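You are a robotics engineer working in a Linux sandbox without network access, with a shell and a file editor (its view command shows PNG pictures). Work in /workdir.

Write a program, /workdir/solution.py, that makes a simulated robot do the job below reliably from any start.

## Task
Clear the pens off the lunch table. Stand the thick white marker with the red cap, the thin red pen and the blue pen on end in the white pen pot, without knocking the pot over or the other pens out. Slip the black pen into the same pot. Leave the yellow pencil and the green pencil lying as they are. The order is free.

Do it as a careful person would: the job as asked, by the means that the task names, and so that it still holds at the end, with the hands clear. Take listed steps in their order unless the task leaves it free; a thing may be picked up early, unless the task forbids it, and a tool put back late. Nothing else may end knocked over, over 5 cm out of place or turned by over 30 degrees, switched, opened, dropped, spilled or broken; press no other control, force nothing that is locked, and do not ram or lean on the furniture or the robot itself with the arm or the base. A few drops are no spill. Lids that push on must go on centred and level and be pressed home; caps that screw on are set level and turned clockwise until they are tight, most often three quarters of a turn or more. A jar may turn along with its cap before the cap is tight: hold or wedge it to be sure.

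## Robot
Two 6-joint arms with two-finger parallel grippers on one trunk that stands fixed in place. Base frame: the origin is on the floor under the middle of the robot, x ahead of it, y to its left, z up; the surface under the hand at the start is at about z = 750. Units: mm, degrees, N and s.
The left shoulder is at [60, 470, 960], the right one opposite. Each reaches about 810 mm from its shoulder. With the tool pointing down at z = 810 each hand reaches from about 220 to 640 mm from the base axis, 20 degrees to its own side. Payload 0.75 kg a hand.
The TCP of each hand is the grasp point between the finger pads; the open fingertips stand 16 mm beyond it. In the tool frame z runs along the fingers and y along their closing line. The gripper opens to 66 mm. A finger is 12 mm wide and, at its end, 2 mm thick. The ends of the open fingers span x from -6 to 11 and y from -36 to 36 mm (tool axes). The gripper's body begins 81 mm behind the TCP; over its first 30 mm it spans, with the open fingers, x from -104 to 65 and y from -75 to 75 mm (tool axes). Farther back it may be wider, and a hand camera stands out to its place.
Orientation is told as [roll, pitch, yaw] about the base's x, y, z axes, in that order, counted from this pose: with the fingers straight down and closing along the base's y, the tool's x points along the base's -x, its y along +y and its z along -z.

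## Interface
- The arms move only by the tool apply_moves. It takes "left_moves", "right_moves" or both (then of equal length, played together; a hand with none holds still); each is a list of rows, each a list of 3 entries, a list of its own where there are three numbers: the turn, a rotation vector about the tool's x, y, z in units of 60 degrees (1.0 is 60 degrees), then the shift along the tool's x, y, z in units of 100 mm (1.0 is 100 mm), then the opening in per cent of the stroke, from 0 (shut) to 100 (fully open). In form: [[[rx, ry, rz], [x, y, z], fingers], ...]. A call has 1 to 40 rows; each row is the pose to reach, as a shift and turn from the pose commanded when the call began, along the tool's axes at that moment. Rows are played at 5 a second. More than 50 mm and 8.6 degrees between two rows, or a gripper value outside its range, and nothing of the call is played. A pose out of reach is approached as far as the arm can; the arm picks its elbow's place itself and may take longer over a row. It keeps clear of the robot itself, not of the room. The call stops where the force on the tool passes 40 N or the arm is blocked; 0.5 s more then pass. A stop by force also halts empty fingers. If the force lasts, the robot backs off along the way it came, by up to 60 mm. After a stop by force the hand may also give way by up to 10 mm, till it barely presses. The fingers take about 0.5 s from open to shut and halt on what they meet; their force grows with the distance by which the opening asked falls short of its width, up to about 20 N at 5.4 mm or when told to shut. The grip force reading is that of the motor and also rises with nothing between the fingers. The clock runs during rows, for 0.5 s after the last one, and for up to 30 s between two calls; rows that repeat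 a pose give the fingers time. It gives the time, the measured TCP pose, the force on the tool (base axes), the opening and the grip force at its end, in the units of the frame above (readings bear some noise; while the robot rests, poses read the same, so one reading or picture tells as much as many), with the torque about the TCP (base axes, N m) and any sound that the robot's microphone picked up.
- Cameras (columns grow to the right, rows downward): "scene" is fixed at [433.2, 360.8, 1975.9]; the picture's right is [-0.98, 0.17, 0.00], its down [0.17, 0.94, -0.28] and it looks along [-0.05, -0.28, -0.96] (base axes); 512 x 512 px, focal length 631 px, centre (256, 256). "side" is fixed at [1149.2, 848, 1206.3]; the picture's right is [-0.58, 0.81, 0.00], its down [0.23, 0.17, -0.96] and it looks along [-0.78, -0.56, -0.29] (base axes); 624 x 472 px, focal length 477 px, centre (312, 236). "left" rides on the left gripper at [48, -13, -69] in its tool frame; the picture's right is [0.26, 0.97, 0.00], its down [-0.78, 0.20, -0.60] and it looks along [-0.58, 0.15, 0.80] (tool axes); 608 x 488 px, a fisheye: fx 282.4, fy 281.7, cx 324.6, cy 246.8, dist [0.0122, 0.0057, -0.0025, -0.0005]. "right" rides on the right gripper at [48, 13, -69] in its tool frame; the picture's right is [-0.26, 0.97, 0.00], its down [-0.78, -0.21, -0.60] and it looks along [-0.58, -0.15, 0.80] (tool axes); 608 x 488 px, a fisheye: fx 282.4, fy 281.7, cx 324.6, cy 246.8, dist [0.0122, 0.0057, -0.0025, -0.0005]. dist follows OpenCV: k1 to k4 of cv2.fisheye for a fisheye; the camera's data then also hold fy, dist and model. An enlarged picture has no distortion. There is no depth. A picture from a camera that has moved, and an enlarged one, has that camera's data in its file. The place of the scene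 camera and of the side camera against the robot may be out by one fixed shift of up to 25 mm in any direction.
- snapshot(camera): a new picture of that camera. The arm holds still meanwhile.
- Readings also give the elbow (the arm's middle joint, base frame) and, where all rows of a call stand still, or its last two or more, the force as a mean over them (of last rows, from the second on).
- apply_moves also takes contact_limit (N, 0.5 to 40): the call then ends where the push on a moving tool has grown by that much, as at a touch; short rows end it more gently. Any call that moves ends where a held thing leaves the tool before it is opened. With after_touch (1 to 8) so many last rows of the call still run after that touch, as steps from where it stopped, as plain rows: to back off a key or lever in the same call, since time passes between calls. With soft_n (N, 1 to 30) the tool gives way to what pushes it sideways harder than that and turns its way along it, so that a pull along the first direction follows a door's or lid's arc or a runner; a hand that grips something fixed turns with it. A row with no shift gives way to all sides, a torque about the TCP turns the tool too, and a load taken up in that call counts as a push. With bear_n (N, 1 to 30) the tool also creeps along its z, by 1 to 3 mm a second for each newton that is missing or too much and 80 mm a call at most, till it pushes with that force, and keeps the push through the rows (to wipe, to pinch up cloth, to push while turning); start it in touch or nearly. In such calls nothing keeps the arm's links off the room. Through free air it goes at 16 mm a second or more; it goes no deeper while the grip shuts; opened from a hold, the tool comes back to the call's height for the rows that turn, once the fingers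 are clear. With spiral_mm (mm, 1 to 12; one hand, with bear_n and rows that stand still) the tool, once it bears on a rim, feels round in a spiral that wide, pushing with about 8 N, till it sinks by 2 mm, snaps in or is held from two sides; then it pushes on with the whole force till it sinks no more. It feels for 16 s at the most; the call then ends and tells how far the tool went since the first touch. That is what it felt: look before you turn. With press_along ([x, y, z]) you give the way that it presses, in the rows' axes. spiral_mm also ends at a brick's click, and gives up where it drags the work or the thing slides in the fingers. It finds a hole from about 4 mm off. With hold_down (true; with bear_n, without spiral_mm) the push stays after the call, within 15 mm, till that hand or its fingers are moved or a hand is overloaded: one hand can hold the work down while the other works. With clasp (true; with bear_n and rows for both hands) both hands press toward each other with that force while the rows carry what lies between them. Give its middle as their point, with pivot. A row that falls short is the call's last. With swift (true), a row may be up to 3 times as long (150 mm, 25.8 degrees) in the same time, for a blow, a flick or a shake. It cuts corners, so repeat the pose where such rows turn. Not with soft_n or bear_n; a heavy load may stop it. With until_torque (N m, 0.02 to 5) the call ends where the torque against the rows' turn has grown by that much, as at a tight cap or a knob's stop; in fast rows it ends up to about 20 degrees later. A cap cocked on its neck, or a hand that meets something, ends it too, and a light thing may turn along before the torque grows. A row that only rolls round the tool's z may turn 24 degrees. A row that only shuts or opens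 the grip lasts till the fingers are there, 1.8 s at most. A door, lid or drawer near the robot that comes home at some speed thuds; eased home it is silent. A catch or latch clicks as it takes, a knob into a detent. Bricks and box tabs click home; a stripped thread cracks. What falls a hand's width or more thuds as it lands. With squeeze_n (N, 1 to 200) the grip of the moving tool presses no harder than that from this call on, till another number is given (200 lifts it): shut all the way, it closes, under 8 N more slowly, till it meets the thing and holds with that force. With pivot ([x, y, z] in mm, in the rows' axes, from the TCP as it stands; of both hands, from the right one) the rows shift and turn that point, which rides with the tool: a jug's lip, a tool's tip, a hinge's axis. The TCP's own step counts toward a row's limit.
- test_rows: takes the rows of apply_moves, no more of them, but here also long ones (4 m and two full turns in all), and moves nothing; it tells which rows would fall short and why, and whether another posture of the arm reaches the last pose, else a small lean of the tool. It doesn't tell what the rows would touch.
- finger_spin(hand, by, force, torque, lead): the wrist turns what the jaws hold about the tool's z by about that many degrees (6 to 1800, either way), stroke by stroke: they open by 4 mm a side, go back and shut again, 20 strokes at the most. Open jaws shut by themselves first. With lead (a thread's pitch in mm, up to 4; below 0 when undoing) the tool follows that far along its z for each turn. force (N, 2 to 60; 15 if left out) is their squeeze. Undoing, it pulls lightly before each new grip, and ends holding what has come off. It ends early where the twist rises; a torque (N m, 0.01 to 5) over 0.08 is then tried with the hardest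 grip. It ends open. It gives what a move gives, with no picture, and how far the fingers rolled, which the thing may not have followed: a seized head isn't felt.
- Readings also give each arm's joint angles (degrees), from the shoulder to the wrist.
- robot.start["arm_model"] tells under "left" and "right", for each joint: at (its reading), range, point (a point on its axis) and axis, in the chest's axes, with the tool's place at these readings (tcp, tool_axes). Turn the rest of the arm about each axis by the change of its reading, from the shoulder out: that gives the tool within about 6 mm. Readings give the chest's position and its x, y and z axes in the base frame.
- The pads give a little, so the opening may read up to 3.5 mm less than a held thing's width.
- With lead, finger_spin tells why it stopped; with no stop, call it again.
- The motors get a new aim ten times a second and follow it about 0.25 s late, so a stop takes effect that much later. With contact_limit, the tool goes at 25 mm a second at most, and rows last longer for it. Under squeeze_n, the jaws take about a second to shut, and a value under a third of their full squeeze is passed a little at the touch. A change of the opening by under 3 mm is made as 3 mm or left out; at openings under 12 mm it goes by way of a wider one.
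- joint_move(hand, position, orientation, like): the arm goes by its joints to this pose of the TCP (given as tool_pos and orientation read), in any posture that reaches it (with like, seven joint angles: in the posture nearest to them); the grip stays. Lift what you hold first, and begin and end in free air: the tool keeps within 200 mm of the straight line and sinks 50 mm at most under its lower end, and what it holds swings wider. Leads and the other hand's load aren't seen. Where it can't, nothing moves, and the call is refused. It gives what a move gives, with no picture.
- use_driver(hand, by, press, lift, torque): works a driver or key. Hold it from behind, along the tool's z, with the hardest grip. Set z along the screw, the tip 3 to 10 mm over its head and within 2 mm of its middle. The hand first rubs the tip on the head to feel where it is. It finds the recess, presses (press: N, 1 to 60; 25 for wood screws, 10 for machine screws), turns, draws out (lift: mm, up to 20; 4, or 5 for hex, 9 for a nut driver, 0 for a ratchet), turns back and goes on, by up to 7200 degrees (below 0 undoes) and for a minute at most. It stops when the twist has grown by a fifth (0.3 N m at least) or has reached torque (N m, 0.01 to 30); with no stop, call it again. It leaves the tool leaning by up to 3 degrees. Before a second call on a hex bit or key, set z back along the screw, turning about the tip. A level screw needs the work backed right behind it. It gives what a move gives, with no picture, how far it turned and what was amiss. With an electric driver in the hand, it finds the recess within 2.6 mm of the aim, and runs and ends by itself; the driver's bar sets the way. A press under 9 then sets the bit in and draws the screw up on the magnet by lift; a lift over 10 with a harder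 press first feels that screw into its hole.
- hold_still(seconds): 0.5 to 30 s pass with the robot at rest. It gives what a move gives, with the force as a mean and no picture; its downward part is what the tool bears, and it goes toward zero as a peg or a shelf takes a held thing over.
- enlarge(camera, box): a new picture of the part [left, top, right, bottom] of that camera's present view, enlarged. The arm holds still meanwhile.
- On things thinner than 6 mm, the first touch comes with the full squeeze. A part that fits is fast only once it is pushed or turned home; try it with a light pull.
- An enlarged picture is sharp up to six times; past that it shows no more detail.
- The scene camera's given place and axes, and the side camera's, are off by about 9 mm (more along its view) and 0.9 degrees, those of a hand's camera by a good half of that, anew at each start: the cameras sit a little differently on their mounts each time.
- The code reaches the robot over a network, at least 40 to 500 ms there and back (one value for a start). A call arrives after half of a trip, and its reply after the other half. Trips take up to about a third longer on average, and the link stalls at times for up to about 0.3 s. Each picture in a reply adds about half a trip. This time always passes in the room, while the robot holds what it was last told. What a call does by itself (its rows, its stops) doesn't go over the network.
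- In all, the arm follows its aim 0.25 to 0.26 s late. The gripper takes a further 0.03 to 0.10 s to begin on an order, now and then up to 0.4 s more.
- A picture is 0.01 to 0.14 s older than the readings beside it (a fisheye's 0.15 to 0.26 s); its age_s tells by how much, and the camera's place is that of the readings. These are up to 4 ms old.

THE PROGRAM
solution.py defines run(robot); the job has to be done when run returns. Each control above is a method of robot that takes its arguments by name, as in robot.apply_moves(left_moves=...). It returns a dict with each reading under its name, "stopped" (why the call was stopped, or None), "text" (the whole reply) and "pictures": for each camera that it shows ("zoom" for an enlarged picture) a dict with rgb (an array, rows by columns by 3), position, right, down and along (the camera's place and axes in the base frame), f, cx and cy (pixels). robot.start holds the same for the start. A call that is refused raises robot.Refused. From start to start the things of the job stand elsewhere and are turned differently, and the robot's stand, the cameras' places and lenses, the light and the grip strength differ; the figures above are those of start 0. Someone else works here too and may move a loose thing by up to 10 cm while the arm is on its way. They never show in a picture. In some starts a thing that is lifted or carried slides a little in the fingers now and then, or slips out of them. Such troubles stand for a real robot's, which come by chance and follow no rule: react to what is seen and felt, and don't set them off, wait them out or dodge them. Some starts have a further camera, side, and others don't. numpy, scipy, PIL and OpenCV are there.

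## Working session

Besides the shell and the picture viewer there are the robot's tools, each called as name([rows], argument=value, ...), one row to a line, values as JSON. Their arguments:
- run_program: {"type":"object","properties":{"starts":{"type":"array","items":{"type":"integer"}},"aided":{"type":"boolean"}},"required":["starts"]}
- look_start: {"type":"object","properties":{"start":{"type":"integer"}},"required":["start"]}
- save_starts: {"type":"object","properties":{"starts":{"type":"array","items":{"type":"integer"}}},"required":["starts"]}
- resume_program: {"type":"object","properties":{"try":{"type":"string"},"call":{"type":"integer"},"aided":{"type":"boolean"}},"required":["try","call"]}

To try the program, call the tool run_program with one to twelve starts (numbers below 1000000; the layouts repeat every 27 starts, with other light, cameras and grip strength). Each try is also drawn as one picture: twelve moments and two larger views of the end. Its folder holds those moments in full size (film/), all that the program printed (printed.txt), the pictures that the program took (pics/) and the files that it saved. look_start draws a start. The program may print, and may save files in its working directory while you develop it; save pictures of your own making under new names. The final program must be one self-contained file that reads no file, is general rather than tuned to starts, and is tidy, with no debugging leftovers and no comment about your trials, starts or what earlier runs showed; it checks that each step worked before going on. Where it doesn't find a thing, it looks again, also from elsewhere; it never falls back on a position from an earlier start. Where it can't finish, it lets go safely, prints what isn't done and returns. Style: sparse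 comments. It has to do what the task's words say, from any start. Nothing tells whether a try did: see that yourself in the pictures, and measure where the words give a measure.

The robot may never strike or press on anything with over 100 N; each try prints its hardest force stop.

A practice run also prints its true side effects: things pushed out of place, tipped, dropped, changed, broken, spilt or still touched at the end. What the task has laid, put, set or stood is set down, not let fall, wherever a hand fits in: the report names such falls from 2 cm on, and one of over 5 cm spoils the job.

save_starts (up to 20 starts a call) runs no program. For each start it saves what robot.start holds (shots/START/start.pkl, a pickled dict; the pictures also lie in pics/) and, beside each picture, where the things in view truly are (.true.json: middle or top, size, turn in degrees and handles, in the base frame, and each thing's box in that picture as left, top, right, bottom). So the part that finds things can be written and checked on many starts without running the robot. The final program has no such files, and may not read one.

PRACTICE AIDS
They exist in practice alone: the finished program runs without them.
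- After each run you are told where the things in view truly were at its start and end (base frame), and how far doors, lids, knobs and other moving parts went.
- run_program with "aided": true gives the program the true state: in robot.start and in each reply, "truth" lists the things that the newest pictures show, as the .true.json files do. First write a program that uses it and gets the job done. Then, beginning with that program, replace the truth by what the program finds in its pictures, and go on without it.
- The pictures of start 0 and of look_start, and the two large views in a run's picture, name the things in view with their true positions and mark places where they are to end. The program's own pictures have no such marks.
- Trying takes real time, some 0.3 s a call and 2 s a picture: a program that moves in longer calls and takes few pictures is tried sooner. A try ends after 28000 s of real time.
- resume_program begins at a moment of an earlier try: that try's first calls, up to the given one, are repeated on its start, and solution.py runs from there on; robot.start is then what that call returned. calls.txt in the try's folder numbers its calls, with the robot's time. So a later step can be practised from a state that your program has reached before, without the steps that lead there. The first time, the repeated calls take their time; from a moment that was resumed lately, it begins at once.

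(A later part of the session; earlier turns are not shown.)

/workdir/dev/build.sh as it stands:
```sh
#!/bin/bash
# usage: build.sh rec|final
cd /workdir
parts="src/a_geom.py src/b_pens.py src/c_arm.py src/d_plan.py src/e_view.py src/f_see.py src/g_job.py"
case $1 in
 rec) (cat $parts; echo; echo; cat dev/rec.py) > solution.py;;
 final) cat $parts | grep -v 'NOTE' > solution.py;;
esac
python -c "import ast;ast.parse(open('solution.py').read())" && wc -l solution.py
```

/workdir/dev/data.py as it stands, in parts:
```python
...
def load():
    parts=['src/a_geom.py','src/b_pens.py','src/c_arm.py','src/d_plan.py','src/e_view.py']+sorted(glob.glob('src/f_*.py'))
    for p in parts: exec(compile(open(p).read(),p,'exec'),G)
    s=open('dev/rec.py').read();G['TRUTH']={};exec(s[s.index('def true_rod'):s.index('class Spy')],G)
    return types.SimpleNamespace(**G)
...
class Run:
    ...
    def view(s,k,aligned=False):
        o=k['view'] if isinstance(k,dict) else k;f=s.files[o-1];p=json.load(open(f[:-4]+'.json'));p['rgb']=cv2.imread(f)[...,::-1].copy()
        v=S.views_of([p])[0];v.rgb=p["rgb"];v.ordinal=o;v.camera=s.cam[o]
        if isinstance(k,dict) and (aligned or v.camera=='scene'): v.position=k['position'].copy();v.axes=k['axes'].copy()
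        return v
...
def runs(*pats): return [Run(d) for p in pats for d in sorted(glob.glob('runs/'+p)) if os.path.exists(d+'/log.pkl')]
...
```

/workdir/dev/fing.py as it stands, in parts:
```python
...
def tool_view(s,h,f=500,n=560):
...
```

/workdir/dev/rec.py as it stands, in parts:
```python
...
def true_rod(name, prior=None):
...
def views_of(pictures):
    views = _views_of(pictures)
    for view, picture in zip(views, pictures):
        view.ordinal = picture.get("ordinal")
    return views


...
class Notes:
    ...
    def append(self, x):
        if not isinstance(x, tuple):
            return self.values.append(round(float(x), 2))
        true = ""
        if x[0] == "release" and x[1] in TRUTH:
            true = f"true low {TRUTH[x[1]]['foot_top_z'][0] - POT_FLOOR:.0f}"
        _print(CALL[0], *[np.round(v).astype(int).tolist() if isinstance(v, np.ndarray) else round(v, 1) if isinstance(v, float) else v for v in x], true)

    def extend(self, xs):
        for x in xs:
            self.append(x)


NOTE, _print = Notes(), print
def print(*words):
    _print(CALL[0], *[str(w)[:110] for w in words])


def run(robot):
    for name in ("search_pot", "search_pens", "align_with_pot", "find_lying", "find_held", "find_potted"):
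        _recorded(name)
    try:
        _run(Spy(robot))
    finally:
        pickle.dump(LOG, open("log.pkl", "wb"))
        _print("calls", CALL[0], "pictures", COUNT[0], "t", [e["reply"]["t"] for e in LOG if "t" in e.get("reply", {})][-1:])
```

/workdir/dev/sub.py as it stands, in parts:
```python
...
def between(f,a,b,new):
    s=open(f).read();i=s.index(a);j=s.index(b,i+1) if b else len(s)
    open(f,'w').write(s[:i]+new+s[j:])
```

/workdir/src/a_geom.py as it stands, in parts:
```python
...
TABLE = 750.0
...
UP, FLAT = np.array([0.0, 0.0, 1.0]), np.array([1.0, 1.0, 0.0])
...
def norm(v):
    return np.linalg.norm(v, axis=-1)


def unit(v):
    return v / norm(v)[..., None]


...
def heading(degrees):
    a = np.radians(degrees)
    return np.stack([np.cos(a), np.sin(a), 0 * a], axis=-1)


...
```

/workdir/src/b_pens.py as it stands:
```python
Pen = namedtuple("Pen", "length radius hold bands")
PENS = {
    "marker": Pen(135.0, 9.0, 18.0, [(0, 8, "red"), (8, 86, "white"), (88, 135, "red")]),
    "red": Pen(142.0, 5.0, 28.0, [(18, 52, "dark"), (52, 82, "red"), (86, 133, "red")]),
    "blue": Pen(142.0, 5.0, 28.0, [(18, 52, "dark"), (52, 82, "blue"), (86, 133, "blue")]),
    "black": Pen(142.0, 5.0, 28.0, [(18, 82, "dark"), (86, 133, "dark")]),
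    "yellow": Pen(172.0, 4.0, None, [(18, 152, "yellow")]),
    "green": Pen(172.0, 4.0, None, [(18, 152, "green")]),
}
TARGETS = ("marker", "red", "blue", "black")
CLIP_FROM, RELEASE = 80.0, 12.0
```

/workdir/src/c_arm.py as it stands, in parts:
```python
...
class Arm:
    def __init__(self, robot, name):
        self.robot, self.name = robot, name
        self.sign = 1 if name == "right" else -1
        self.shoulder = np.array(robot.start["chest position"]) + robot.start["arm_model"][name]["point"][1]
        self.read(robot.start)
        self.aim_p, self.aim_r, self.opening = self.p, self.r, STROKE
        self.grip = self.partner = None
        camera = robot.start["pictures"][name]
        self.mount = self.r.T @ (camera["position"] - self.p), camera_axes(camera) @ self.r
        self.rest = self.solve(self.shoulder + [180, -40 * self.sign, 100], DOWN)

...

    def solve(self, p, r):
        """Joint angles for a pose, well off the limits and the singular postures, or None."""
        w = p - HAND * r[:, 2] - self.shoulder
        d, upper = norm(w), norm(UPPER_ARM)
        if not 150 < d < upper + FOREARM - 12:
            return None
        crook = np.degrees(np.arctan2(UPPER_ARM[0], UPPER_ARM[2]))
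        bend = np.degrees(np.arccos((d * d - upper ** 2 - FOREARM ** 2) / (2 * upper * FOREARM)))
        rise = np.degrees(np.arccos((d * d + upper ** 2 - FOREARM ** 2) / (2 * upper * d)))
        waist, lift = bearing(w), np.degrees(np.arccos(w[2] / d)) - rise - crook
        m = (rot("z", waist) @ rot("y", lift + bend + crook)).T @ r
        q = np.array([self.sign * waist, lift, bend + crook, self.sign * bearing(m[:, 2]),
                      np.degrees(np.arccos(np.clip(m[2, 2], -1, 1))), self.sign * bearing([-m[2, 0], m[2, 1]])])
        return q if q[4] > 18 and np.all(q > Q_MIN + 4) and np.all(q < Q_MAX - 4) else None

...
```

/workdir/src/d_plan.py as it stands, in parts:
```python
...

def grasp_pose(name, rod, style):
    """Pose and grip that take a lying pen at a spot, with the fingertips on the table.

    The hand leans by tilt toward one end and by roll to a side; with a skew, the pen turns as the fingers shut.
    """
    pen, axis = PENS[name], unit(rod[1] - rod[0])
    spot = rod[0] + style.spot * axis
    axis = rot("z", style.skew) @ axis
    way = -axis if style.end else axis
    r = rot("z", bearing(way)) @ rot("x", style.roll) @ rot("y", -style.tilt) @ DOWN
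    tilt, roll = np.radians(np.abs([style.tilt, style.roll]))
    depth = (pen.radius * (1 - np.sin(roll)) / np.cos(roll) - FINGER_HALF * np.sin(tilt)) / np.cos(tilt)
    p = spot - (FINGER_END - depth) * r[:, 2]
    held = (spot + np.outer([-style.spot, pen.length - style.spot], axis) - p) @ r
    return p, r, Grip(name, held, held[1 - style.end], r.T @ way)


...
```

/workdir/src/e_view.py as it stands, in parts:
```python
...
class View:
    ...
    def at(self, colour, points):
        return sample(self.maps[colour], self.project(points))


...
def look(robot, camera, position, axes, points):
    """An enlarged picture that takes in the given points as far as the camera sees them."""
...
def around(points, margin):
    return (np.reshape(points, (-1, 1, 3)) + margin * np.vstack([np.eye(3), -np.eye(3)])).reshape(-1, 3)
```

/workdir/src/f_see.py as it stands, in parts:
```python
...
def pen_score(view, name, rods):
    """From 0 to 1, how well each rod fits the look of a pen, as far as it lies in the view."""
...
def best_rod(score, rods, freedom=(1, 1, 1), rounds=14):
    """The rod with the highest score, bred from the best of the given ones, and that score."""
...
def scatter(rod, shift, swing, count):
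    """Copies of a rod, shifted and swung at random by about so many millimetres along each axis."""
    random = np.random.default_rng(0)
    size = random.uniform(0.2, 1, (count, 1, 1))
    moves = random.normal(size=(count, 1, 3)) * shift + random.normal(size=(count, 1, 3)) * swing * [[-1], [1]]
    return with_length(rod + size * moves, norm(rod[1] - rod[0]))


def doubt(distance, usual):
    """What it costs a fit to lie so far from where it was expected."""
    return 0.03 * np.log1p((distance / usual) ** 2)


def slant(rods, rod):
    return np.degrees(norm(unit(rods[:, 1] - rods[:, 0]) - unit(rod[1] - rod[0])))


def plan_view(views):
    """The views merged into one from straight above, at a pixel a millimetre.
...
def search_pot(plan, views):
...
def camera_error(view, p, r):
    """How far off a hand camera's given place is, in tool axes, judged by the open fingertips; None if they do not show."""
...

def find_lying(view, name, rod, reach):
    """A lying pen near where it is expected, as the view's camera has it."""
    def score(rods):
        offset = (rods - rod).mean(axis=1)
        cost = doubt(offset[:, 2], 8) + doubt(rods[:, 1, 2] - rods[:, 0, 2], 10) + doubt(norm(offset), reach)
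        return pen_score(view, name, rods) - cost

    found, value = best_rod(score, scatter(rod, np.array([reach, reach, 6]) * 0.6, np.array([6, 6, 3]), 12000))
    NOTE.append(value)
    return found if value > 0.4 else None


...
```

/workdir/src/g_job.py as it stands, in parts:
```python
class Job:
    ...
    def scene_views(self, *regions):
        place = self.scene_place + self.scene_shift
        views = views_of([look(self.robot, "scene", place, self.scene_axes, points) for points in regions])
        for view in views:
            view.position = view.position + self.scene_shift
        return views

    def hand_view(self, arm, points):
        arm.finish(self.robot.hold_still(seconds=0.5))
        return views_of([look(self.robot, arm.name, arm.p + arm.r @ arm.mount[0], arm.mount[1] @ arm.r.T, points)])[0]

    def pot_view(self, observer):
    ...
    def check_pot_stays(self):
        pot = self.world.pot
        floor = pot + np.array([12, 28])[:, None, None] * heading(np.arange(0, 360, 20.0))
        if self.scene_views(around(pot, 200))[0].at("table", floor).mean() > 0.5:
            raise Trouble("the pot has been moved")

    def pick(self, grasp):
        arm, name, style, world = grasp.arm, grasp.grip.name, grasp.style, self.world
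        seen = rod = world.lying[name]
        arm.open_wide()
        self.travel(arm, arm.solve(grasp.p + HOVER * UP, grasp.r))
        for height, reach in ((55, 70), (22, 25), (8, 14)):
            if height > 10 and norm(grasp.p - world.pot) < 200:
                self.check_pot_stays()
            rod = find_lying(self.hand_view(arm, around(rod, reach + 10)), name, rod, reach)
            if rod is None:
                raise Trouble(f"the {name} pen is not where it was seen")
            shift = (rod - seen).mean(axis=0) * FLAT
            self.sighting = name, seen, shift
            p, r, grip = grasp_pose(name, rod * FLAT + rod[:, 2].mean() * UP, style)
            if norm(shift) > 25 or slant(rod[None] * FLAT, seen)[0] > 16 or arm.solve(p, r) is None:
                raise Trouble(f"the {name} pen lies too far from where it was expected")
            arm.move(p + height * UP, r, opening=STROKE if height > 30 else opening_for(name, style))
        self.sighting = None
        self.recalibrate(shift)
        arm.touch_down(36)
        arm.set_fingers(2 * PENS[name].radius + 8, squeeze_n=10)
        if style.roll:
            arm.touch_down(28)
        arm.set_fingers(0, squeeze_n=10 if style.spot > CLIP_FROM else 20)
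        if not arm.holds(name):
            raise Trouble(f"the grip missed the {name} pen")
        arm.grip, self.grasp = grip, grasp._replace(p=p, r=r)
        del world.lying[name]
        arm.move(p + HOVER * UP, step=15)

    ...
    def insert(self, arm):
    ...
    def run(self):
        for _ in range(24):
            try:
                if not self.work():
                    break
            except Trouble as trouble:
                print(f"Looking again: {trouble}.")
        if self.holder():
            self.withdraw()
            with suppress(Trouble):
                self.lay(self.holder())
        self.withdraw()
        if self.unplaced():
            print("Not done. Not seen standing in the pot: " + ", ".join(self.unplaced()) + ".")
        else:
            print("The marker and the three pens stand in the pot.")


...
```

```bash
cd /workdir; python - <<'E'
import sys;sys.path.insert(0,'dev');from sub import *
between('src/f_see.py','def find_lying(','    found, value = best_rod(score, scatter(rod, np.array([reach','''def find_lying(view, name, rod, reach, spot):
    """A lying pen near where it is expected. The hand may be askew, so only the spot under it has a known height."""
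    def score(rods):
        slope = rods[:, 1, 2] - rods[:, 0, 2]
        height = rods[:, 0, 2] + slope * spot / PENS[name].length - PENS[name].radius - TABLE
        cost = doubt(height, 3) + doubt(slope, 10) + doubt(norm((rods - rod).mean(axis=1)), reach)
        return pen_score(view, name, rods) - cost

''')
sub('src/c_arm.py',('def solve(self, p, r):','def solve(self, p, r, spare=12):'),('FOREARM - 12:','FOREARM - spare:'),
('''        self.rest = self.solve(''','''        self.camera_error = np.zeros(3)
        self.rest = self.solve('''))
sub('src/g_job.py',
('''        return views_of([look(self.robot, arm.name, arm.p + arm.r @ arm.mount[0], arm.mount[1] @ arm.r.T, points)])[0]
''','''        view, = views_of([look(self.robot, arm.name, arm.p + arm.r @ arm.mount[0], arm.mount[1] @ arm.r.T, points)])
        view.position = view.position - arm.r @ arm.camera_error
        return view

    def calibrate_camera(self, arm):
        error = camera_error(self.hand_view(arm, around(arm.p + 10 * arm.r[:, 2], 65)), arm.p, arm.r)
        if error is not None:
            arm.camera_error += error
        NOTE.append(("camera", arm.name, arm.camera_error, error))
'''),
('''        pot = self.world.pot
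        floor = pot + np.array([12, 28])[:, None, None] * heading(np.arange(0, 360, 20.0))
        if self.scene_views(around(pot, 200))[0].at("table", floor).mean() > 0.5:
''','''        views = self.scene_views(around(self.world.pot, 200))
        pot = search_pot(plan_view(views), views)
        if pot is not None and norm(pot - self.world.pot) > 20:
'''),
('''        for height, reach in ((55''','''        self.calibrate_camera(arm)
        for height, reach in ((55'''),
('name, rod, reach)\n','name, rod, reach, style.spot)\n'),
('''            shift = (rod - seen).mean(axis=0) * FLAT
''','''            rod = rod * FLAT + (TABLE + PENS[name].radius) * UP
            shift = (rod - seen).mean(axis=0) * FLAT
'''),
('rod * FLAT + rod[:, 2].mean() * UP, style','rod, style'),
('slant(rod[None] * FLAT, seen)[0] > 16 or arm.solve(p, r) is None','slant(rod[None], seen)[0] > 16 or arm.solve(p, r, spare=3) is None'),
('range(24)','range(32)'))
sub('dev/rec.py',('"find_held", "find_potted")','"find_held", "find_potted", "camera_error")'))
E
cat > dev/t_pick2.py <<'E'
import sys;sys.path.insert(0,'dev');from fing import *
O=[];N=[]
for r in runs(*sys.argv[1:]):
    seq=[];name=None;s0=int(r.name.split('start')[1]);err={h:S.camera_error(tool_view(s0,h),np.zeros(3),np.eye(3)) for h in('left','right')};last=None
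    for i,e in enumerate(r.log):
        if e['kind']=='call' and e['method']=='hold_still': last=e['reply']
        if e['kind']=='find_lying':
            if e['arguments'][3]==70: seq=[]
            e['pose']=last;seq.append(e);name=e['arguments'][1]
        if e['kind']=='call' and e['arguments'].get('squeeze_n') and len(seq)==3:
            A=e['arguments'];h='left' if 'left_moves' in A else 'right'
            if A[h+'_moves'][-1][2]!=0: continue
            R=Rotation.from_euler('xyz',e['reply'][h+'_orientation'],degrees=True).as_matrix()@S.DOWN
            p=np.array(e['reply'][h+'_tool_pos'])
            t=true_rod(seq[-1],name,seq[-1]['result']);ax=S.unit(t[1]-t[0]);side=np.cross(S.UP,ax)
            spot=(p+R@[0,0,13]-t[0])@ax;o=[];oo=[];nn=[]
            for s in seq:
                v=r.view(s['arguments'][0]);Rv=Rotation.from_euler('xyz',s['pose'][h+'_orientation'],degrees=True).as_matrix()@S.DOWN
                v.position=v.position-Rv@err[h];G['NOTE']=[]
                prior=s['arguments'][2]*S.FLAT+(750+S.PENS[name].radius)*S.UP
                f=S.find_lying(v,name,prior,s['arguments'][3],spot)
                for g,L in((f,nn),(s['result'],oo)):
                    d=g[0]+S.unit(g[1]-g[0])*spot-(t[0]+ax*spot);L.append([d@ax,d@side,d[2]])
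            O.append(oo);N.append(nn);seq=[]
            if np.abs(nn).max()>11: print(r.name,e['n'],h,name,np.array(nn).ravel())
for X in(O,N):
    X=np.array(X);print('mean',X.mean(0).ravel(),'sd',X.std(0).ravel(),'step sd',np.diff(X,axis=1).std(0).ravel())
E
python dev/t_pick2.py '010*' '014*'
```

```text
014_start10 61 left marker [13.8  3.2  0.4  9.3 -0.5  2.1  3.1 -2.4  5.2]
014_start10 267 right blue [-13.7  -3.7   1.   -8.7  -2.7   0.1  -5.3   0.3   1.7]
014_start10 475 right black [-14.   -7.    0.5 -10.3  -1.2  -0.8  -2.3  -0.1   4.1]
014_start10 591 left black [ -3.8   0.3  -0.1  -2.2  -4.8   1.  -13.4  -7.7  -0.4]
014_start11 317 left blue [ 15.5  -5.7  -1.6  13.1 -10.4  -1.4  11.8 -13.8  -0.3]
014_start11 397 left black [ 14.6  -6.5   0.7  11.2 -10.8   0.8  12.7 -14.6   0.1]
014_start5 249 right blue [12.9 -4.2  0.7  9.4 -2.2  0.9 11.2 -1.3  0.1]
mean [-1.7 -0.4  0.7 -1.4 -0.6  0.8 -1.2 -0.8  1.1] sd [8.  5.1 3.  7.2 4.9 3.9 7.  5.6 4.3] step sd [3.2 2.9 2.1 3.2 1.6 1.8]
mean [ 1.3 -0.2 -0.4  1.4 -0.4 -0.1  1.1 -0.6  0.2] sd [6.7 4.9 1.  5.3 4.4 1.3 5.4 4.9 1.6] step sd [2.3 2.8 0.7 3.  1.7 1.2]
```

```bash
cd /workdir; python - <<'E'
import sys;sys.path.insert(0,'dev');from sub import *
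sub('src/g_job.py',('NOTE.append(("camera", arm.name, arm.camera_error, error))','NOTE.extend([]) if error is not None and (norm(error) < 2.5 or norm(error - arm.camera_error) == 0) else NOTE.append(("camera", arm.name, arm.camera_error, error))'))
E
dev/build.sh rec
```

```text
1248 solution.py
```

run_program(starts=[108,110,114,115,116,120,123,124,125], aided=true)

```text
start 108: the program ran to its end; ended at 509 s after 464 calls; force stops 0; side effects: none; picture: runs/015_start108/film.png
truly, at the start (base frame, mm): marker pen middle [582.0, 354.0, 759.0], turned -179.0 degrees; pot of pens top [367.0, 58.0, 754.0], turned 0.0 degrees; pen middle [515.0, 165.0, 755.0], turned -35.0 degrees; pen middle [566.0, -284.0, 755.0], turned -175.0 degrees; pen middle [566.0, -26.0, 755.0], turned 50.0 degrees; pen pot middle [367.0, 58.0, 799.0], turned 0.0 degrees
truly, at the end (base frame, mm): marker pen middle [364.0, 44.0, 819.0], turned 83.0 degrees; pot of pens top [367.0, 58.0, 754.0], turned 0.0 degrees; pen middle [356.0, 63.0, 813.0], turned -150.0 degrees; pen middle [369.0, 74.0, 815.0], turned 154.0 degrees; pen middle [375.0, 66.0, 817.0], turned 125.0 degrees; pen pot middle [367.0, 58.0, 799.0], turned 0.0 degrees
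11 plan marker left (0, 18.0, 0, 0, 14) True 4.4 
19 Looking again: the marker pen lies too far from where it was expected.
29 plan marker left (0, 18.0, 0, 8, 14) True 4.9 
68 lean marker 1.7 [-13, -6, 162] 119.1 
84 release marker 1.4 0.0 -3.4 [0, 1, 0] [1, 14, 3] [3, 15, 4] true low -1
114 plan red left (1, 60, 20, 0, 0) False 0.0 
170 plan red left (0, 28.0, 20, 0, 0) True 0.0 
207 lean red 1.1 [-9, 7, 153] 127.5 
223 release red 4.4 0.0 -2.0 [1, 0, 0] [17, 15, 4] [17, 16, 4] true low 2
251 plan blue right (0, 28.0, 20, 0, 0) True 0.0 
285 lean blue 3.1 [12, -1, 170] 108.8 
301 release blue 18.9 30.0 -4.9 [4, 3, 0] [21, 2, 31] [22, -8, 4] true low 24
329 plan black right (1, 60, 30, 0, 0) False 2.5 
385 plan black right (0, 28.0, 20, 0, 0) True 0.0 
420 lean black 1.1 [11, -1, 164] 112.6 
436 release black 20.8 35.0 -4.5 [2, 0, 0] [17, -10, 36] [19, -17, 4] true low 30
464 The marker and the three pens stand in the pot.
calls 464 pictures 108 t [508.8]

start 110: the program ran to its end; ended at 666 s after 557 calls; force stops 0; side effects: none; picture: runs/015_start110/film.png
truly, at the start (base frame, mm): marker pen middle [581.0, 393.0, 759.0], turned -36.0 degrees; pot of pens top [649.0, 145.0, 754.0], turned -177.0 degrees; pen middle [523.0, 251.0, 755.0], turned -13.0 degrees; pen middle [453.0, -210.0, 755.0], turned 149.0 degrees; pen middle [630.0, -64.0, 755.0], turned -20.0 degrees; pen pot middle [649.0, 145.0, 799.0], turned -177.0 degrees
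truly, at the end (base frame, mm): marker pen middle [634.0, 139.0, 817.0], turned 92.0 degrees; pot of pens top [648.0, 144.0, 754.0], turned -177.0 degrees; pen middle [657.0, 126.0, 817.0], turned 9.0 degrees; pen middle [652.0, 136.0, 813.0], turned -104.0 degrees; pen middle [646.0, 144.0, 816.0], turned -87.0 degrees; pen pot middle [648.0, 144.0, 799.0], turned -177.0 degrees; paper cup middle [500.0, -750.0, 806.0], turned 90.0 degrees
11 plan red left (0, 28.0, 0, 0, 0) True 2.0 
45 lean red 1.0 [-9, -23, 172] 100.6 
61 release red 6.7 15.0 -5.6 [-1, -1, 0] [-15, -4, 15] [-18, -4, 4] true low 6
89 plan marker left (0, 18.0, 20, 0, 0) True 0.0 
120 lean marker 5.7 [6, 4, 147] 130.6 
137 release marker 9.8 0.0 -0.2 [0, 2, 0] [-2, 19, 12] [-5, 21, 4] true low -1
166 plan blue right (0, 60, 20, 0, 0) False 0.0 
217 plan blue left (0, 28.0, 20, 0, 0) True 0.0 
250 lean blue 7.6 [14, 15, 142] 134.2 
265 release blue 7.0 0.0 -0.2 [0, 3, 0] [7, 20, 36] [2, 24, 4] true low 30
294 plan black right (1, 112, 38, 8, 28) False 17.2 
352 plan black left (0, 28.0, 20, 0, 0) True 0.0 
385 lean black 9.3 [16, -3, 165] 112.8 
395 release black 17.1 0.0 -4.2 [0, 2, 0] [-23, -4, 91] [-23, 7, 4] true low 80
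395 Looking again: the black pen met something in the pot.
436 lean black 6.5 [0, 13, 133] 137.6 
452 release black 9.6 0.0 -0.4 [4, 0, 0] [9, 21, 5] [4, 25, 4] true low -2
557 Not done. Not seen standing in the pot: blue.
calls 557 pictures 131 t [665.6]

start 114: the program ran to its end; ended at 448 s after 403 calls; force stops 0; side effects: none; picture: runs/015_start114/film.png
truly, at the start (base frame, mm): marker pen middle [638.0, 299.0, 759.0], turned -18.0 degrees; pot of pens top [507.0, 61.0, 754.0], turned 28.0 degrees; pen middle [609.0, 39.0, 755.0], turned 100.0 degrees; pen middle [636.0, -188.0, 755.0], turned -97.0 degrees; pen middle [447.0, -117.0, 755.0], turned -95.0 degrees; pen pot middle [507.0, 61.0, 799.0], turned 28.0 degrees
truly, at the end (base frame, mm): marker pen middle [510.0, 53.0, 816.0], turned 163.0 degrees; pot of pens top [507.0, 61.0, 754.0], turned 29.0 degrees; pen middle [494.0, 60.0, 814.0], turned -119.0 degrees; pen middle [507.0, 84.0, 818.0], turned 14.0 degrees; pen middle [523.0, 67.0, 818.0], turned 40.0 degrees; pen pot middle [507.0, 61.0, 799.0], turned 29.0 degrees; paper cup middle [450.0, -800.0, 806.0], turned 90.0 degrees
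10 plan red left (0, 28.0, 36, 15, -14) True 12.2 
18 Looking again: the red pen lies too far from where it was expected.
28 plan red left (0, 30, 45, 0, 0) False 7.3 
73 plan black right (0, 28.0, 20, 0, 0) True 0.0 
106 lean black 4.0 [1, -5, 156] 119.0 
122 release black 0.0 0.0 -2.0 [-1, 2, 0] [-7, -8, 4] [-8, -10, 4] true low -1
148 plan marker left (0, 18.0, 20, 0, 0) True 0.0 
182 lean marker 6.7 [4, 7, 160] 122.2 
198 release marker 8.4 0.0 -1.0 [2, -6, 0] [-17, 2, 5] [-22, 7, 4] true low -1
225 plan red left (0, 28.0, 20, 0, 0) True 0.0 
260 lean red 5.0 [10, 2, 160] 119.4 
276 release red 7.8 0.0 -2.4 [1, 1, 0] [-8, 25, 3] [-8, 26, 4] true low 0
303 plan blue right (0, 28.0, 20, -8, 0) True 1.3 
327 Looking again: it found no way there; nothing moved.
360 lean blue 2.9 [0, -4, 156] 119.8 
376 release blue 19.4 0.0 -3.2 [1, 3, 0] [-17, 18, 3] [-21, 15, 4] true low -1
402 The marker and the three pens stand in the pot.
calls 402 pictures 102 t [448.1]

start 115: the program ran to its end; ended at 411 s after 336 calls; force stops 0; side effects: none; picture: runs/015_start115/film.png
truly, at the start (base frame, mm): marker pen middle [686.0, 238.0, 759.0], turned -66.0 degrees; pot of pens top [476.0, 18.0, 754.0], turned 137.0 degrees; pen middle [504.0, 135.0, 755.0], turned -10.0 degrees; pen middle [510.0, -265.0, 755.0], turned -7.0 degrees; pen middle [471.0, -123.0, 755.0], turned -149.0 degrees; pen pot middle [476.0, 18.0, 799.0], turned 137.0 degrees
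truly, at the end (base frame, mm): marker pen middle [471.0, -1.0, 821.0], turned 120.0 degrees; pot of pens top [476.0, 18.0, 754.0], turned 137.0 degrees; pen middle [479.0, 12.0, 812.0], turned -71.0 degrees; pen middle [474.0, 22.0, 818.0], turned 12.0 degrees; pen middle [484.0, 29.0, 815.0], turned 121.0 degrees; pen pot middle [476.0, 18.0, 799.0], turned 137.0 degrees; paper cup middle [550.0, -700.0, 806.0], turned 90.0 degrees
10 plan red left (0, 28.0, 0, 8, 0) True 4.4 
54 lean red 3.8 [2, 4, 167] 107.4 
70 release red 3.3 10.0 -4.9 [0, 1, 0] [-7, 13, 11] [-6, 14, 4] true low 6
98 plan black right (0, 28.0, 20, 0, 0) True 0.0 
131 lean black 2.1 [2, 3, 161] 116.1 
147 release black 6.5 0.0 -1.8 [5, 2, 0] [14, -10, 4] [10, -16, 4] true low -1
175 plan marker left (0, 18.0, 20, 8, 0) True 1.9 
215 lean marker 2.6 [-9, -2, 164] 116.1 
230 release marker 13.1 0.0 -9.7 [1, 1, 0] [-21, -1, 35] [-20, 1, 4] true low 28
259 plan blue right (0, 28.0, 10, 0, 0) True 1.0 
294 lean blue 3.8 [3, -2, 160] 114.7 
310 release blue 18.0 0.0 -1.2 [-2, 2, 0] [-28, -3, 5] [-29, -5, 4] true low -1
336 The marker and the three pens stand in the pot.
calls 336 pictures 74 t [410.9]

start 116: the program ran to its end; ended at 535 s after 472 calls; force stops 0; side effects: none; picture: runs/015_start116/film.png
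truly, at the start (base frame, mm): marker pen middle [615.0, 272.0, 759.0], turned 84.0 degrees; pot of pens top [530.0, 2.0, 754.0], turned 4.0 degrees; pen middle [625.0, 132.0, 755.0], turned -16.0 degrees; pen middle [664.0, -233.0, 755.0], turned 175.0 degrees; pen middle [525.0, -205.0, 755.0], turned 131.0 degrees; pen pot middle [530.0, 2.0, 799.0], turned 4.0 degrees
truly, at the end (base frame, mm): marker pen middle [534.0, -16.0, 820.0], turned 86.0 degrees; pot of pens top [530.0, 1.0, 754.0], turned 4.0 degrees; pen middle [541.0, 4.0, 813.0], turned -42.0 degrees; pen middle [532.0, 5.0, 815.0], turned 19.0 degrees; pen middle [533.0, 18.0, 816.0], turned 10.0 degrees; pen pot middle [530.0, 1.0, 799.0], turned 4.0 degrees
10 plan marker left (0, 18.0, 0, -8, 0) True 3.5 
47 lean marker 1.8 [-2, -4, 152] 122.0 
63 release marker 1.3 0.0 -1.0 [0, 1, 0] [-1, 12, 5] [-1, 15, 4] true low -1
92 plan red left (1, 60, 30, 0, 0) False 1.0 
104 Looking again: the red pen lies too far from where it was expected.
127 plan red left (1, 112, 38, -8, 0) False 13.8 
187 plan red left (0, 28.0, 20, 0, 0) True 0.0 
222 lean red 4.8 [6, 7, 159] 117.8 
238 release red 5.6 0.0 0.9 [2, -6, 0] [-12, 13, 7] [-17, 19, 4] true low -2
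266 plan blue right (0, 28.0, 20, 0, 0) True 0.6 
300 lean blue 5.7 [-16, 11, 156] 122.2 
316 release blue 5.8 0.0 2.8 [-1, 1, 0] [-19, 5, 9] [-22, 4, 4] true low -1
343 plan black right (0, 28.0, 20, 0, 0) True 0.0 
381 lean black 6.6 [-8, 0, 161] 116.8 
397 release black 16.8 0.0 1.2 [-1, 1, 0] [-21, 12, 7] [-24, 12, 4] true low -1
472 The marker and the three pens stand in the pot.
calls 472 pictures 116 t [534.5]

start 120: the program ran to its end; ended at 652 s after 587 calls; force stops 0; side effects: none; picture: runs/015_start120/film.png
truly, at the start (base frame, mm): marker pen middle [421.0, 140.0, 759.0], turned -12.0 degrees; pot of pens top [586.0, -19.0, 754.0], turned 34.0 degrees; pen middle [473.0, -9.0, 755.0], turned -114.0 degrees; pen middle [568.0, -293.0, 755.0], turned 173.0 degrees; pen middle [655.0, -177.0, 755.0], turned 100.0 degrees; pen pot middle [586.0, -19.0, 799.0], turned 34.0 degrees
truly, at the end (base frame, mm): marker pen middle [598.0, -42.0, 821.0], turned -27.0 degrees; pot of pens top [587.0, -20.0, 754.0], turned 34.0 degrees; pen middle [589.0, -16.0, 813.0], turned 63.0 degrees; pen middle [586.0, 1.0, 822.0], turned 58.0 degrees; pen middle [604.0, -9.0, 819.0], turned 65.0 degrees; pen pot middle [587.0, -20.0, 799.0], turned 34.0 degrees
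10 plan red right (0, 28.0, 10, 0, 0) True 1.0 
46 lean red 9.4 [4, -4, 168] 108.0 
62 release red 3.4 10.0 -4.2 [1, -1, 0] [-8, -12, 12] [-9, -15, 4] true low 6
91 plan black right (1, 60, 30, -8, -28) False 6.4 
149 plan marker left (0, 18.0, 10, 0, 0) True 1.0 
169 Looking again: the marker pen is no longer in the hand.
191 plan marker left (0, 18.0, 10, 0, 0) True 1.7 
225 lean marker 3.6 [-4, 5, 154] 121.2 
241 release marker 10.4 0.0 3.9 [1, 0, 0] [13, -8, 10] [10, -4, 4] true low 0
269 plan blue right (0, 28.0, 10, 0, 0) True 1.0 
289 Looking again: the blue pen is no longer in the hand.
311 plan blue right (0, 28.0, 10, 0, 0) True 1.7 
330 Looking again: the blue pen is no longer in the hand.
352 plan blue right (0, 28.0, 0, 0, 0) True 2.0 
361 Looking again: the blue pen is not where it was seen.
382 plan black right (0, 30, 38, -15, 0) False 11.3 
405 Looking again: the grip missed the black pen.
429 plan black right (0, 28.0, 20, -15, 0) True 9.5 
466 lean black 7.5 [-4, -7, 147] 131.2 
483 release black 5.3 0.0 -0.1 [1, -2, 0] [10, -19, 19] [9, -24, 4] true low 17
511 plan blue right (0, 28.0, 20, 0, 0) True 0.0 
544 lean blue 1.4 [8, -6, 163] 113.7 
560 release blue 6.8 0.0 -3.5 [-2, 1, 0] [-19, 5, 2] [-19, 4, 4] true low 0
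587 The marker and the three pens stand in the pot.
calls 587 pictures 151 t [651.8]

start 123: the program ran to its end; ended at 570 s after 494 calls; force stops 0; side effects: none; picture: runs/015_start123/film.png
truly, at the start (base frame, mm): marker pen middle [468.0, 260.0, 759.0], turned -109.0 degrees; pot of pens top [530.0, 85.0, 754.0], turned -125.0 degrees; pen middle [401.0, 84.0, 755.0], turned 106.0 degrees; pen middle [488.0, -230.0, 755.0], turned 162.0 degrees; pen middle [446.0, -94.0, 755.0], turned -8.0 degrees; pen pot middle [530.0, 85.0, 799.0], turned -125.0 degrees
truly, at the end (base frame, mm): marker pen middle [544.0, 83.0, 819.0], turned -179.0 degrees; pot of pens top [530.0, 85.0, 754.0], turned -125.0 degrees; pen middle [521.0, 76.0, 813.0], turned -77.0 degrees; pen middle [526.0, 85.0, 817.0], turned -92.0 degrees; pen middle [536.0, 91.0, 820.0], turned -99.0 degrees; pen pot middle [530.0, 85.0, 799.0], turned -125.0 degrees
10 plan marker left (0, 18.0, 20, 0, 0) True 0.0 
44 lean marker 2.4 [0, -6, 158] 120.4 
60 release marker 1.6 0.0 -1.6 [-1, -2, 0] [-12, 2, 4] [-15, 3, 4] true low -1
88 plan red left (0, 28.0, 20, 0, 0) True 0.0 
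123 lean red 1.6 [-1, -4, 158] 119.8 
139 release red 5.4 0.0 -2.9 [0, 2, 0] [-13, 20, 3] [-13, 22, 4] true low -1
167 plan blue right (0, 28.0, 10, 0, 0) True 1.0 
188 Looking again: the blue pen does not sit well in the fingers.
241 plan blue left (0, 28.0, 20, 0, 0) True 0.0 
277 Looking again: the blue pen was not seen in the hand.
316 lean blue 2.2 [6, 7, 160] 118.2 
332 release blue 6.8 0.0 -4.2 [1, 2, 0] [4, 23, 2] [2, 20, 4] true low 0
360 plan black right (1, 60, 20, 0, 0) False 0.0 
415 plan black left (0, 28.0, 28, 0, 0) True 0.8 
419 camera left [0, 0, -6] [1, -2, -5] 
450 lean black 2.9 [5, 3, 155] 124.0 
466 release black 13.3 0.0 -3.7 [1, 1, 0] [8, 25, 2] [9, 25, 4] true low -1
494 The marker and the three pens stand in the pot.
calls 494 pictures 122 t [569.5]

start 124: the program ran to its end; ended at 486 s after 383 calls; force stops 0; side effects: none; picture: runs/015_start124/film.png
truly, at the start (base frame, mm): marker pen middle [563.0, 423.0, 759.0], turned -127.0 degrees; pot of pens top [437.0, 260.0, 754.0], turned 75.0 degrees; pen middle [573.0, 167.0, 755.0], turned 100.0 degrees; pen middle [508.0, -122.0, 755.0], turned 128.0 degrees; pen middle [374.0, -7.0, 755.0], turned -175.0 degrees; pen pot middle [437.0, 260.0, 799.0], turned 75.0 degrees
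truly, at the end (base frame, mm): marker pen middle [450.0, 250.0, 819.0], turned 117.0 degrees; pot of pens top [437.0, 260.0, 754.0], turned 75.0 degrees; pen middle [444.0, 265.0, 813.0], turned -5.0 degrees; pen middle [425.0, 276.0, 817.0], turned 53.0 degrees; pen middle [436.0, 247.0, 824.0], turned 2.0 degrees; pen pot middle [437.0, 260.0, 799.0], turned 75.0 degrees; paper cup middle [500.0, -550.0, 806.0], turned 90.0 degrees
11 plan marker left (0, 18.0, 20, 0, 0) True 0.0 
46 lean marker 1.8 [3, -7, 167] 116.7 
62 release marker 0.9 0.0 -2.9 [1, 3, 0] [-4, 16, 3] [-6, 15, 4] true low 0
91 plan red left (0, 28.0, 10, -8, 0) True 2.9 
129 lean red 1.5 [10, 11, 164] 117.7 
145 release red 1.6 0.0 -0.1 [0, 0, 0] [-20, 1, 6] [-22, 0, 4] true low 5
175 plan blue right (0, 60, 20, 0, 0) False 0.0 
228 plan blue left (0, 28.0, 28, 0, 0) True 0.8 
260 lean blue 3.1 [-1, -6, 175] 110.6 
275 release blue 9.6 5.0 0.0 [1, 0, 0] [-12, -6, 38] [-25, -11, 4] true low 35
303 plan black left (0, 28.0, 20, 0, 0) True 0.0 
337 lean black 2.7 [12, 9, 172] 111.2 
353 release black 5.3 0.0 -1.2 [-2, 1, 0] [-15, -10, 5] [-15, -10, 4] true low 4
383 The marker and the three pens stand in the pot.
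calls 383 pictures 85 t [486.4]

start 125: the program ran to its end; ended at 571 s after 511 calls; force stops 0; side effects: none; picture: runs/015_start125/film.png
truly, at the start (base frame, mm): marker pen middle [667.0, 159.0, 759.0], turned 129.0 degrees; pot of pens top [569.0, 15.0, 754.0], turned 130.0 degrees; pen middle [622.0, 98.0, 755.0], turned -47.0 degrees; pen middle [505.0, -246.0, 755.0], turned -123.0 degrees; pen middle [384.0, 1.0, 755.0], turned -26.0 degrees; pen pot middle [569.0, 15.0, 799.0], turned 130.0 degrees
truly, at the end (base frame, mm): marker pen middle [583.0, 4.0, 819.0], turned 117.0 degrees; pot of pens top [569.0, 15.0, 754.0], turned 130.0 degrees; pen middle [576.0, 25.0, 815.0], turned -4.0 degrees; pen middle [564.0, 23.0, 814.0], turned 57.0 degrees; pen middle [570.0, 15.0, 816.0], turned 60.0 degrees; pen pot middle [569.0, 15.0, 799.0], turned 130.0 degrees; shift list middle [283.0, -636.0, 750.0], its own corners [[359.0, -802.0, 750.0], [464.0, -620.0, 750.0], [207.0, -471.0, 751.0], [102.0, -653.0, 750.0]], 100% lying open
10 plan red left (1, 60, 38, 0, 0) False 5.8 
54 plan marker left (1, 60, 38, 0, 0) False 3.9 
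96 plan marker right (0, 18.0, 20, 0, 0) True 0.0 
116 Looking again: the marker pen does not sit well in the fingers.
144 plan marker left (0, 18.0, 10, 0, 0) True 1.0 
179 lean marker 4.4 [2, 7, 163] 114.5 
195 release marker 0.8 0.0 -1.4 [1, 1, 0] [-1, 14, 4] [-3, 15, 4] true low -1
223 plan red left (0, 28.0, 20, 0, 0) True 0.0 
245 Looking again: the red pen is no longer in the hand.
269 plan red left (0, 28.0, 20, 0, 0) True 0.7 
305 lean red 2.6 [6, 6, 160] 117.7 
321 release red 1.7 0.0 -3.6 [-2, -2, 0] [-18, 4, 2] [-17, 6, 4] true low -1
350 plan blue right (0, 28.0, 10, 0, 0) True 1.0 
384 lean blue 2.7 [1, -3, 154] 118.4 
400 release blue 2.5 0.0 0.4 [-2, 0, 0] [-16, -8, 6] [-17, -9, 4] true low -1
426 plan black right (0, 28.0, 10, -8, 0) True 2.3 
468 lean black 1.8 [3, -6, 155] 118.8 
484 release black 9.8 0.0 -1.4 [-2, -1, 0] [-12, -18, 5] [-12, -18, 4] true low -1
511 The marker and the three pens stand in the pot.
calls 511 pictures 129 t [570.5]
```

```bash
cd /workdir; cat > dev/ends.py <<'E'
import sys,pickle,glob,numpy as np
for p in sys.argv[1:]:
  for d in sorted(glob.glob('runs/'+p)):
    L=pickle.load(open(d+'/log.pkl','rb'));T=L[-1]['truth']
    print(d[5:],*[f"{n}{[int(z) for z in T[n]['foot_top_z']]}" for n in('marker','red','blue','black')])
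E
python dev/ends.py '014*' '015*'; python dev/show.py 015_start110:36:48 015_start110:110:122 015_start110:376:392 015_start110:426:440 015_start110:462:482 6 310
```

```text
014_start10 marker[752, 887] red[752, 877] blue[751, 880] black[752, 888]
014_start11 marker[753, 889] red[751, 875] blue[750, 877] black[752, 880]
014_start13 marker[752, 882] red[750, 875] blue[751, 880] black[753, 896]
014_start14 marker[754, 890] red[750, 876] blue[751, 879] black[751, 877]
014_start28 marker[751, 879] red[752, 880] blue[752, 885] black[752, 888]
014_start4 marker[752, 879] red[750, 878] blue[751, 883] black[750, 878]
014_start5 marker[751, 882] red[753, 895] blue[751, 877] black[752, 888]
014_start9 marker[751, 881] red[751, 879] blue[753, 896] black[752, 890]
015_start108 marker[752, 886] red[750, 877] blue[751, 879] black[752, 881]
015_start110 marker[751, 883] red[751, 882] blue[751, 874] black[751, 881]
015_start114 marker[752, 880] red[751, 877] blue[752, 884] black[752, 885]
015_start115 marker[753, 889] red[750, 875] blue[752, 883] black[751, 878]
015_start116 marker[753, 887] red[750, 876] blue[752, 879] black[752, 880]
015_start120 marker[754, 889] red[751, 876] blue[753, 891] black[751, 888]
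015_start123 marker[753, 884] red[751, 876] blue[751, 882] black[752, 889]
015_start124 marker[753, 886] red[750, 876] blue[752, 882] black[753, 895]
015_start125 marker[751, 886] red[751, 878] blue[751, 882] black[751, 878]
```

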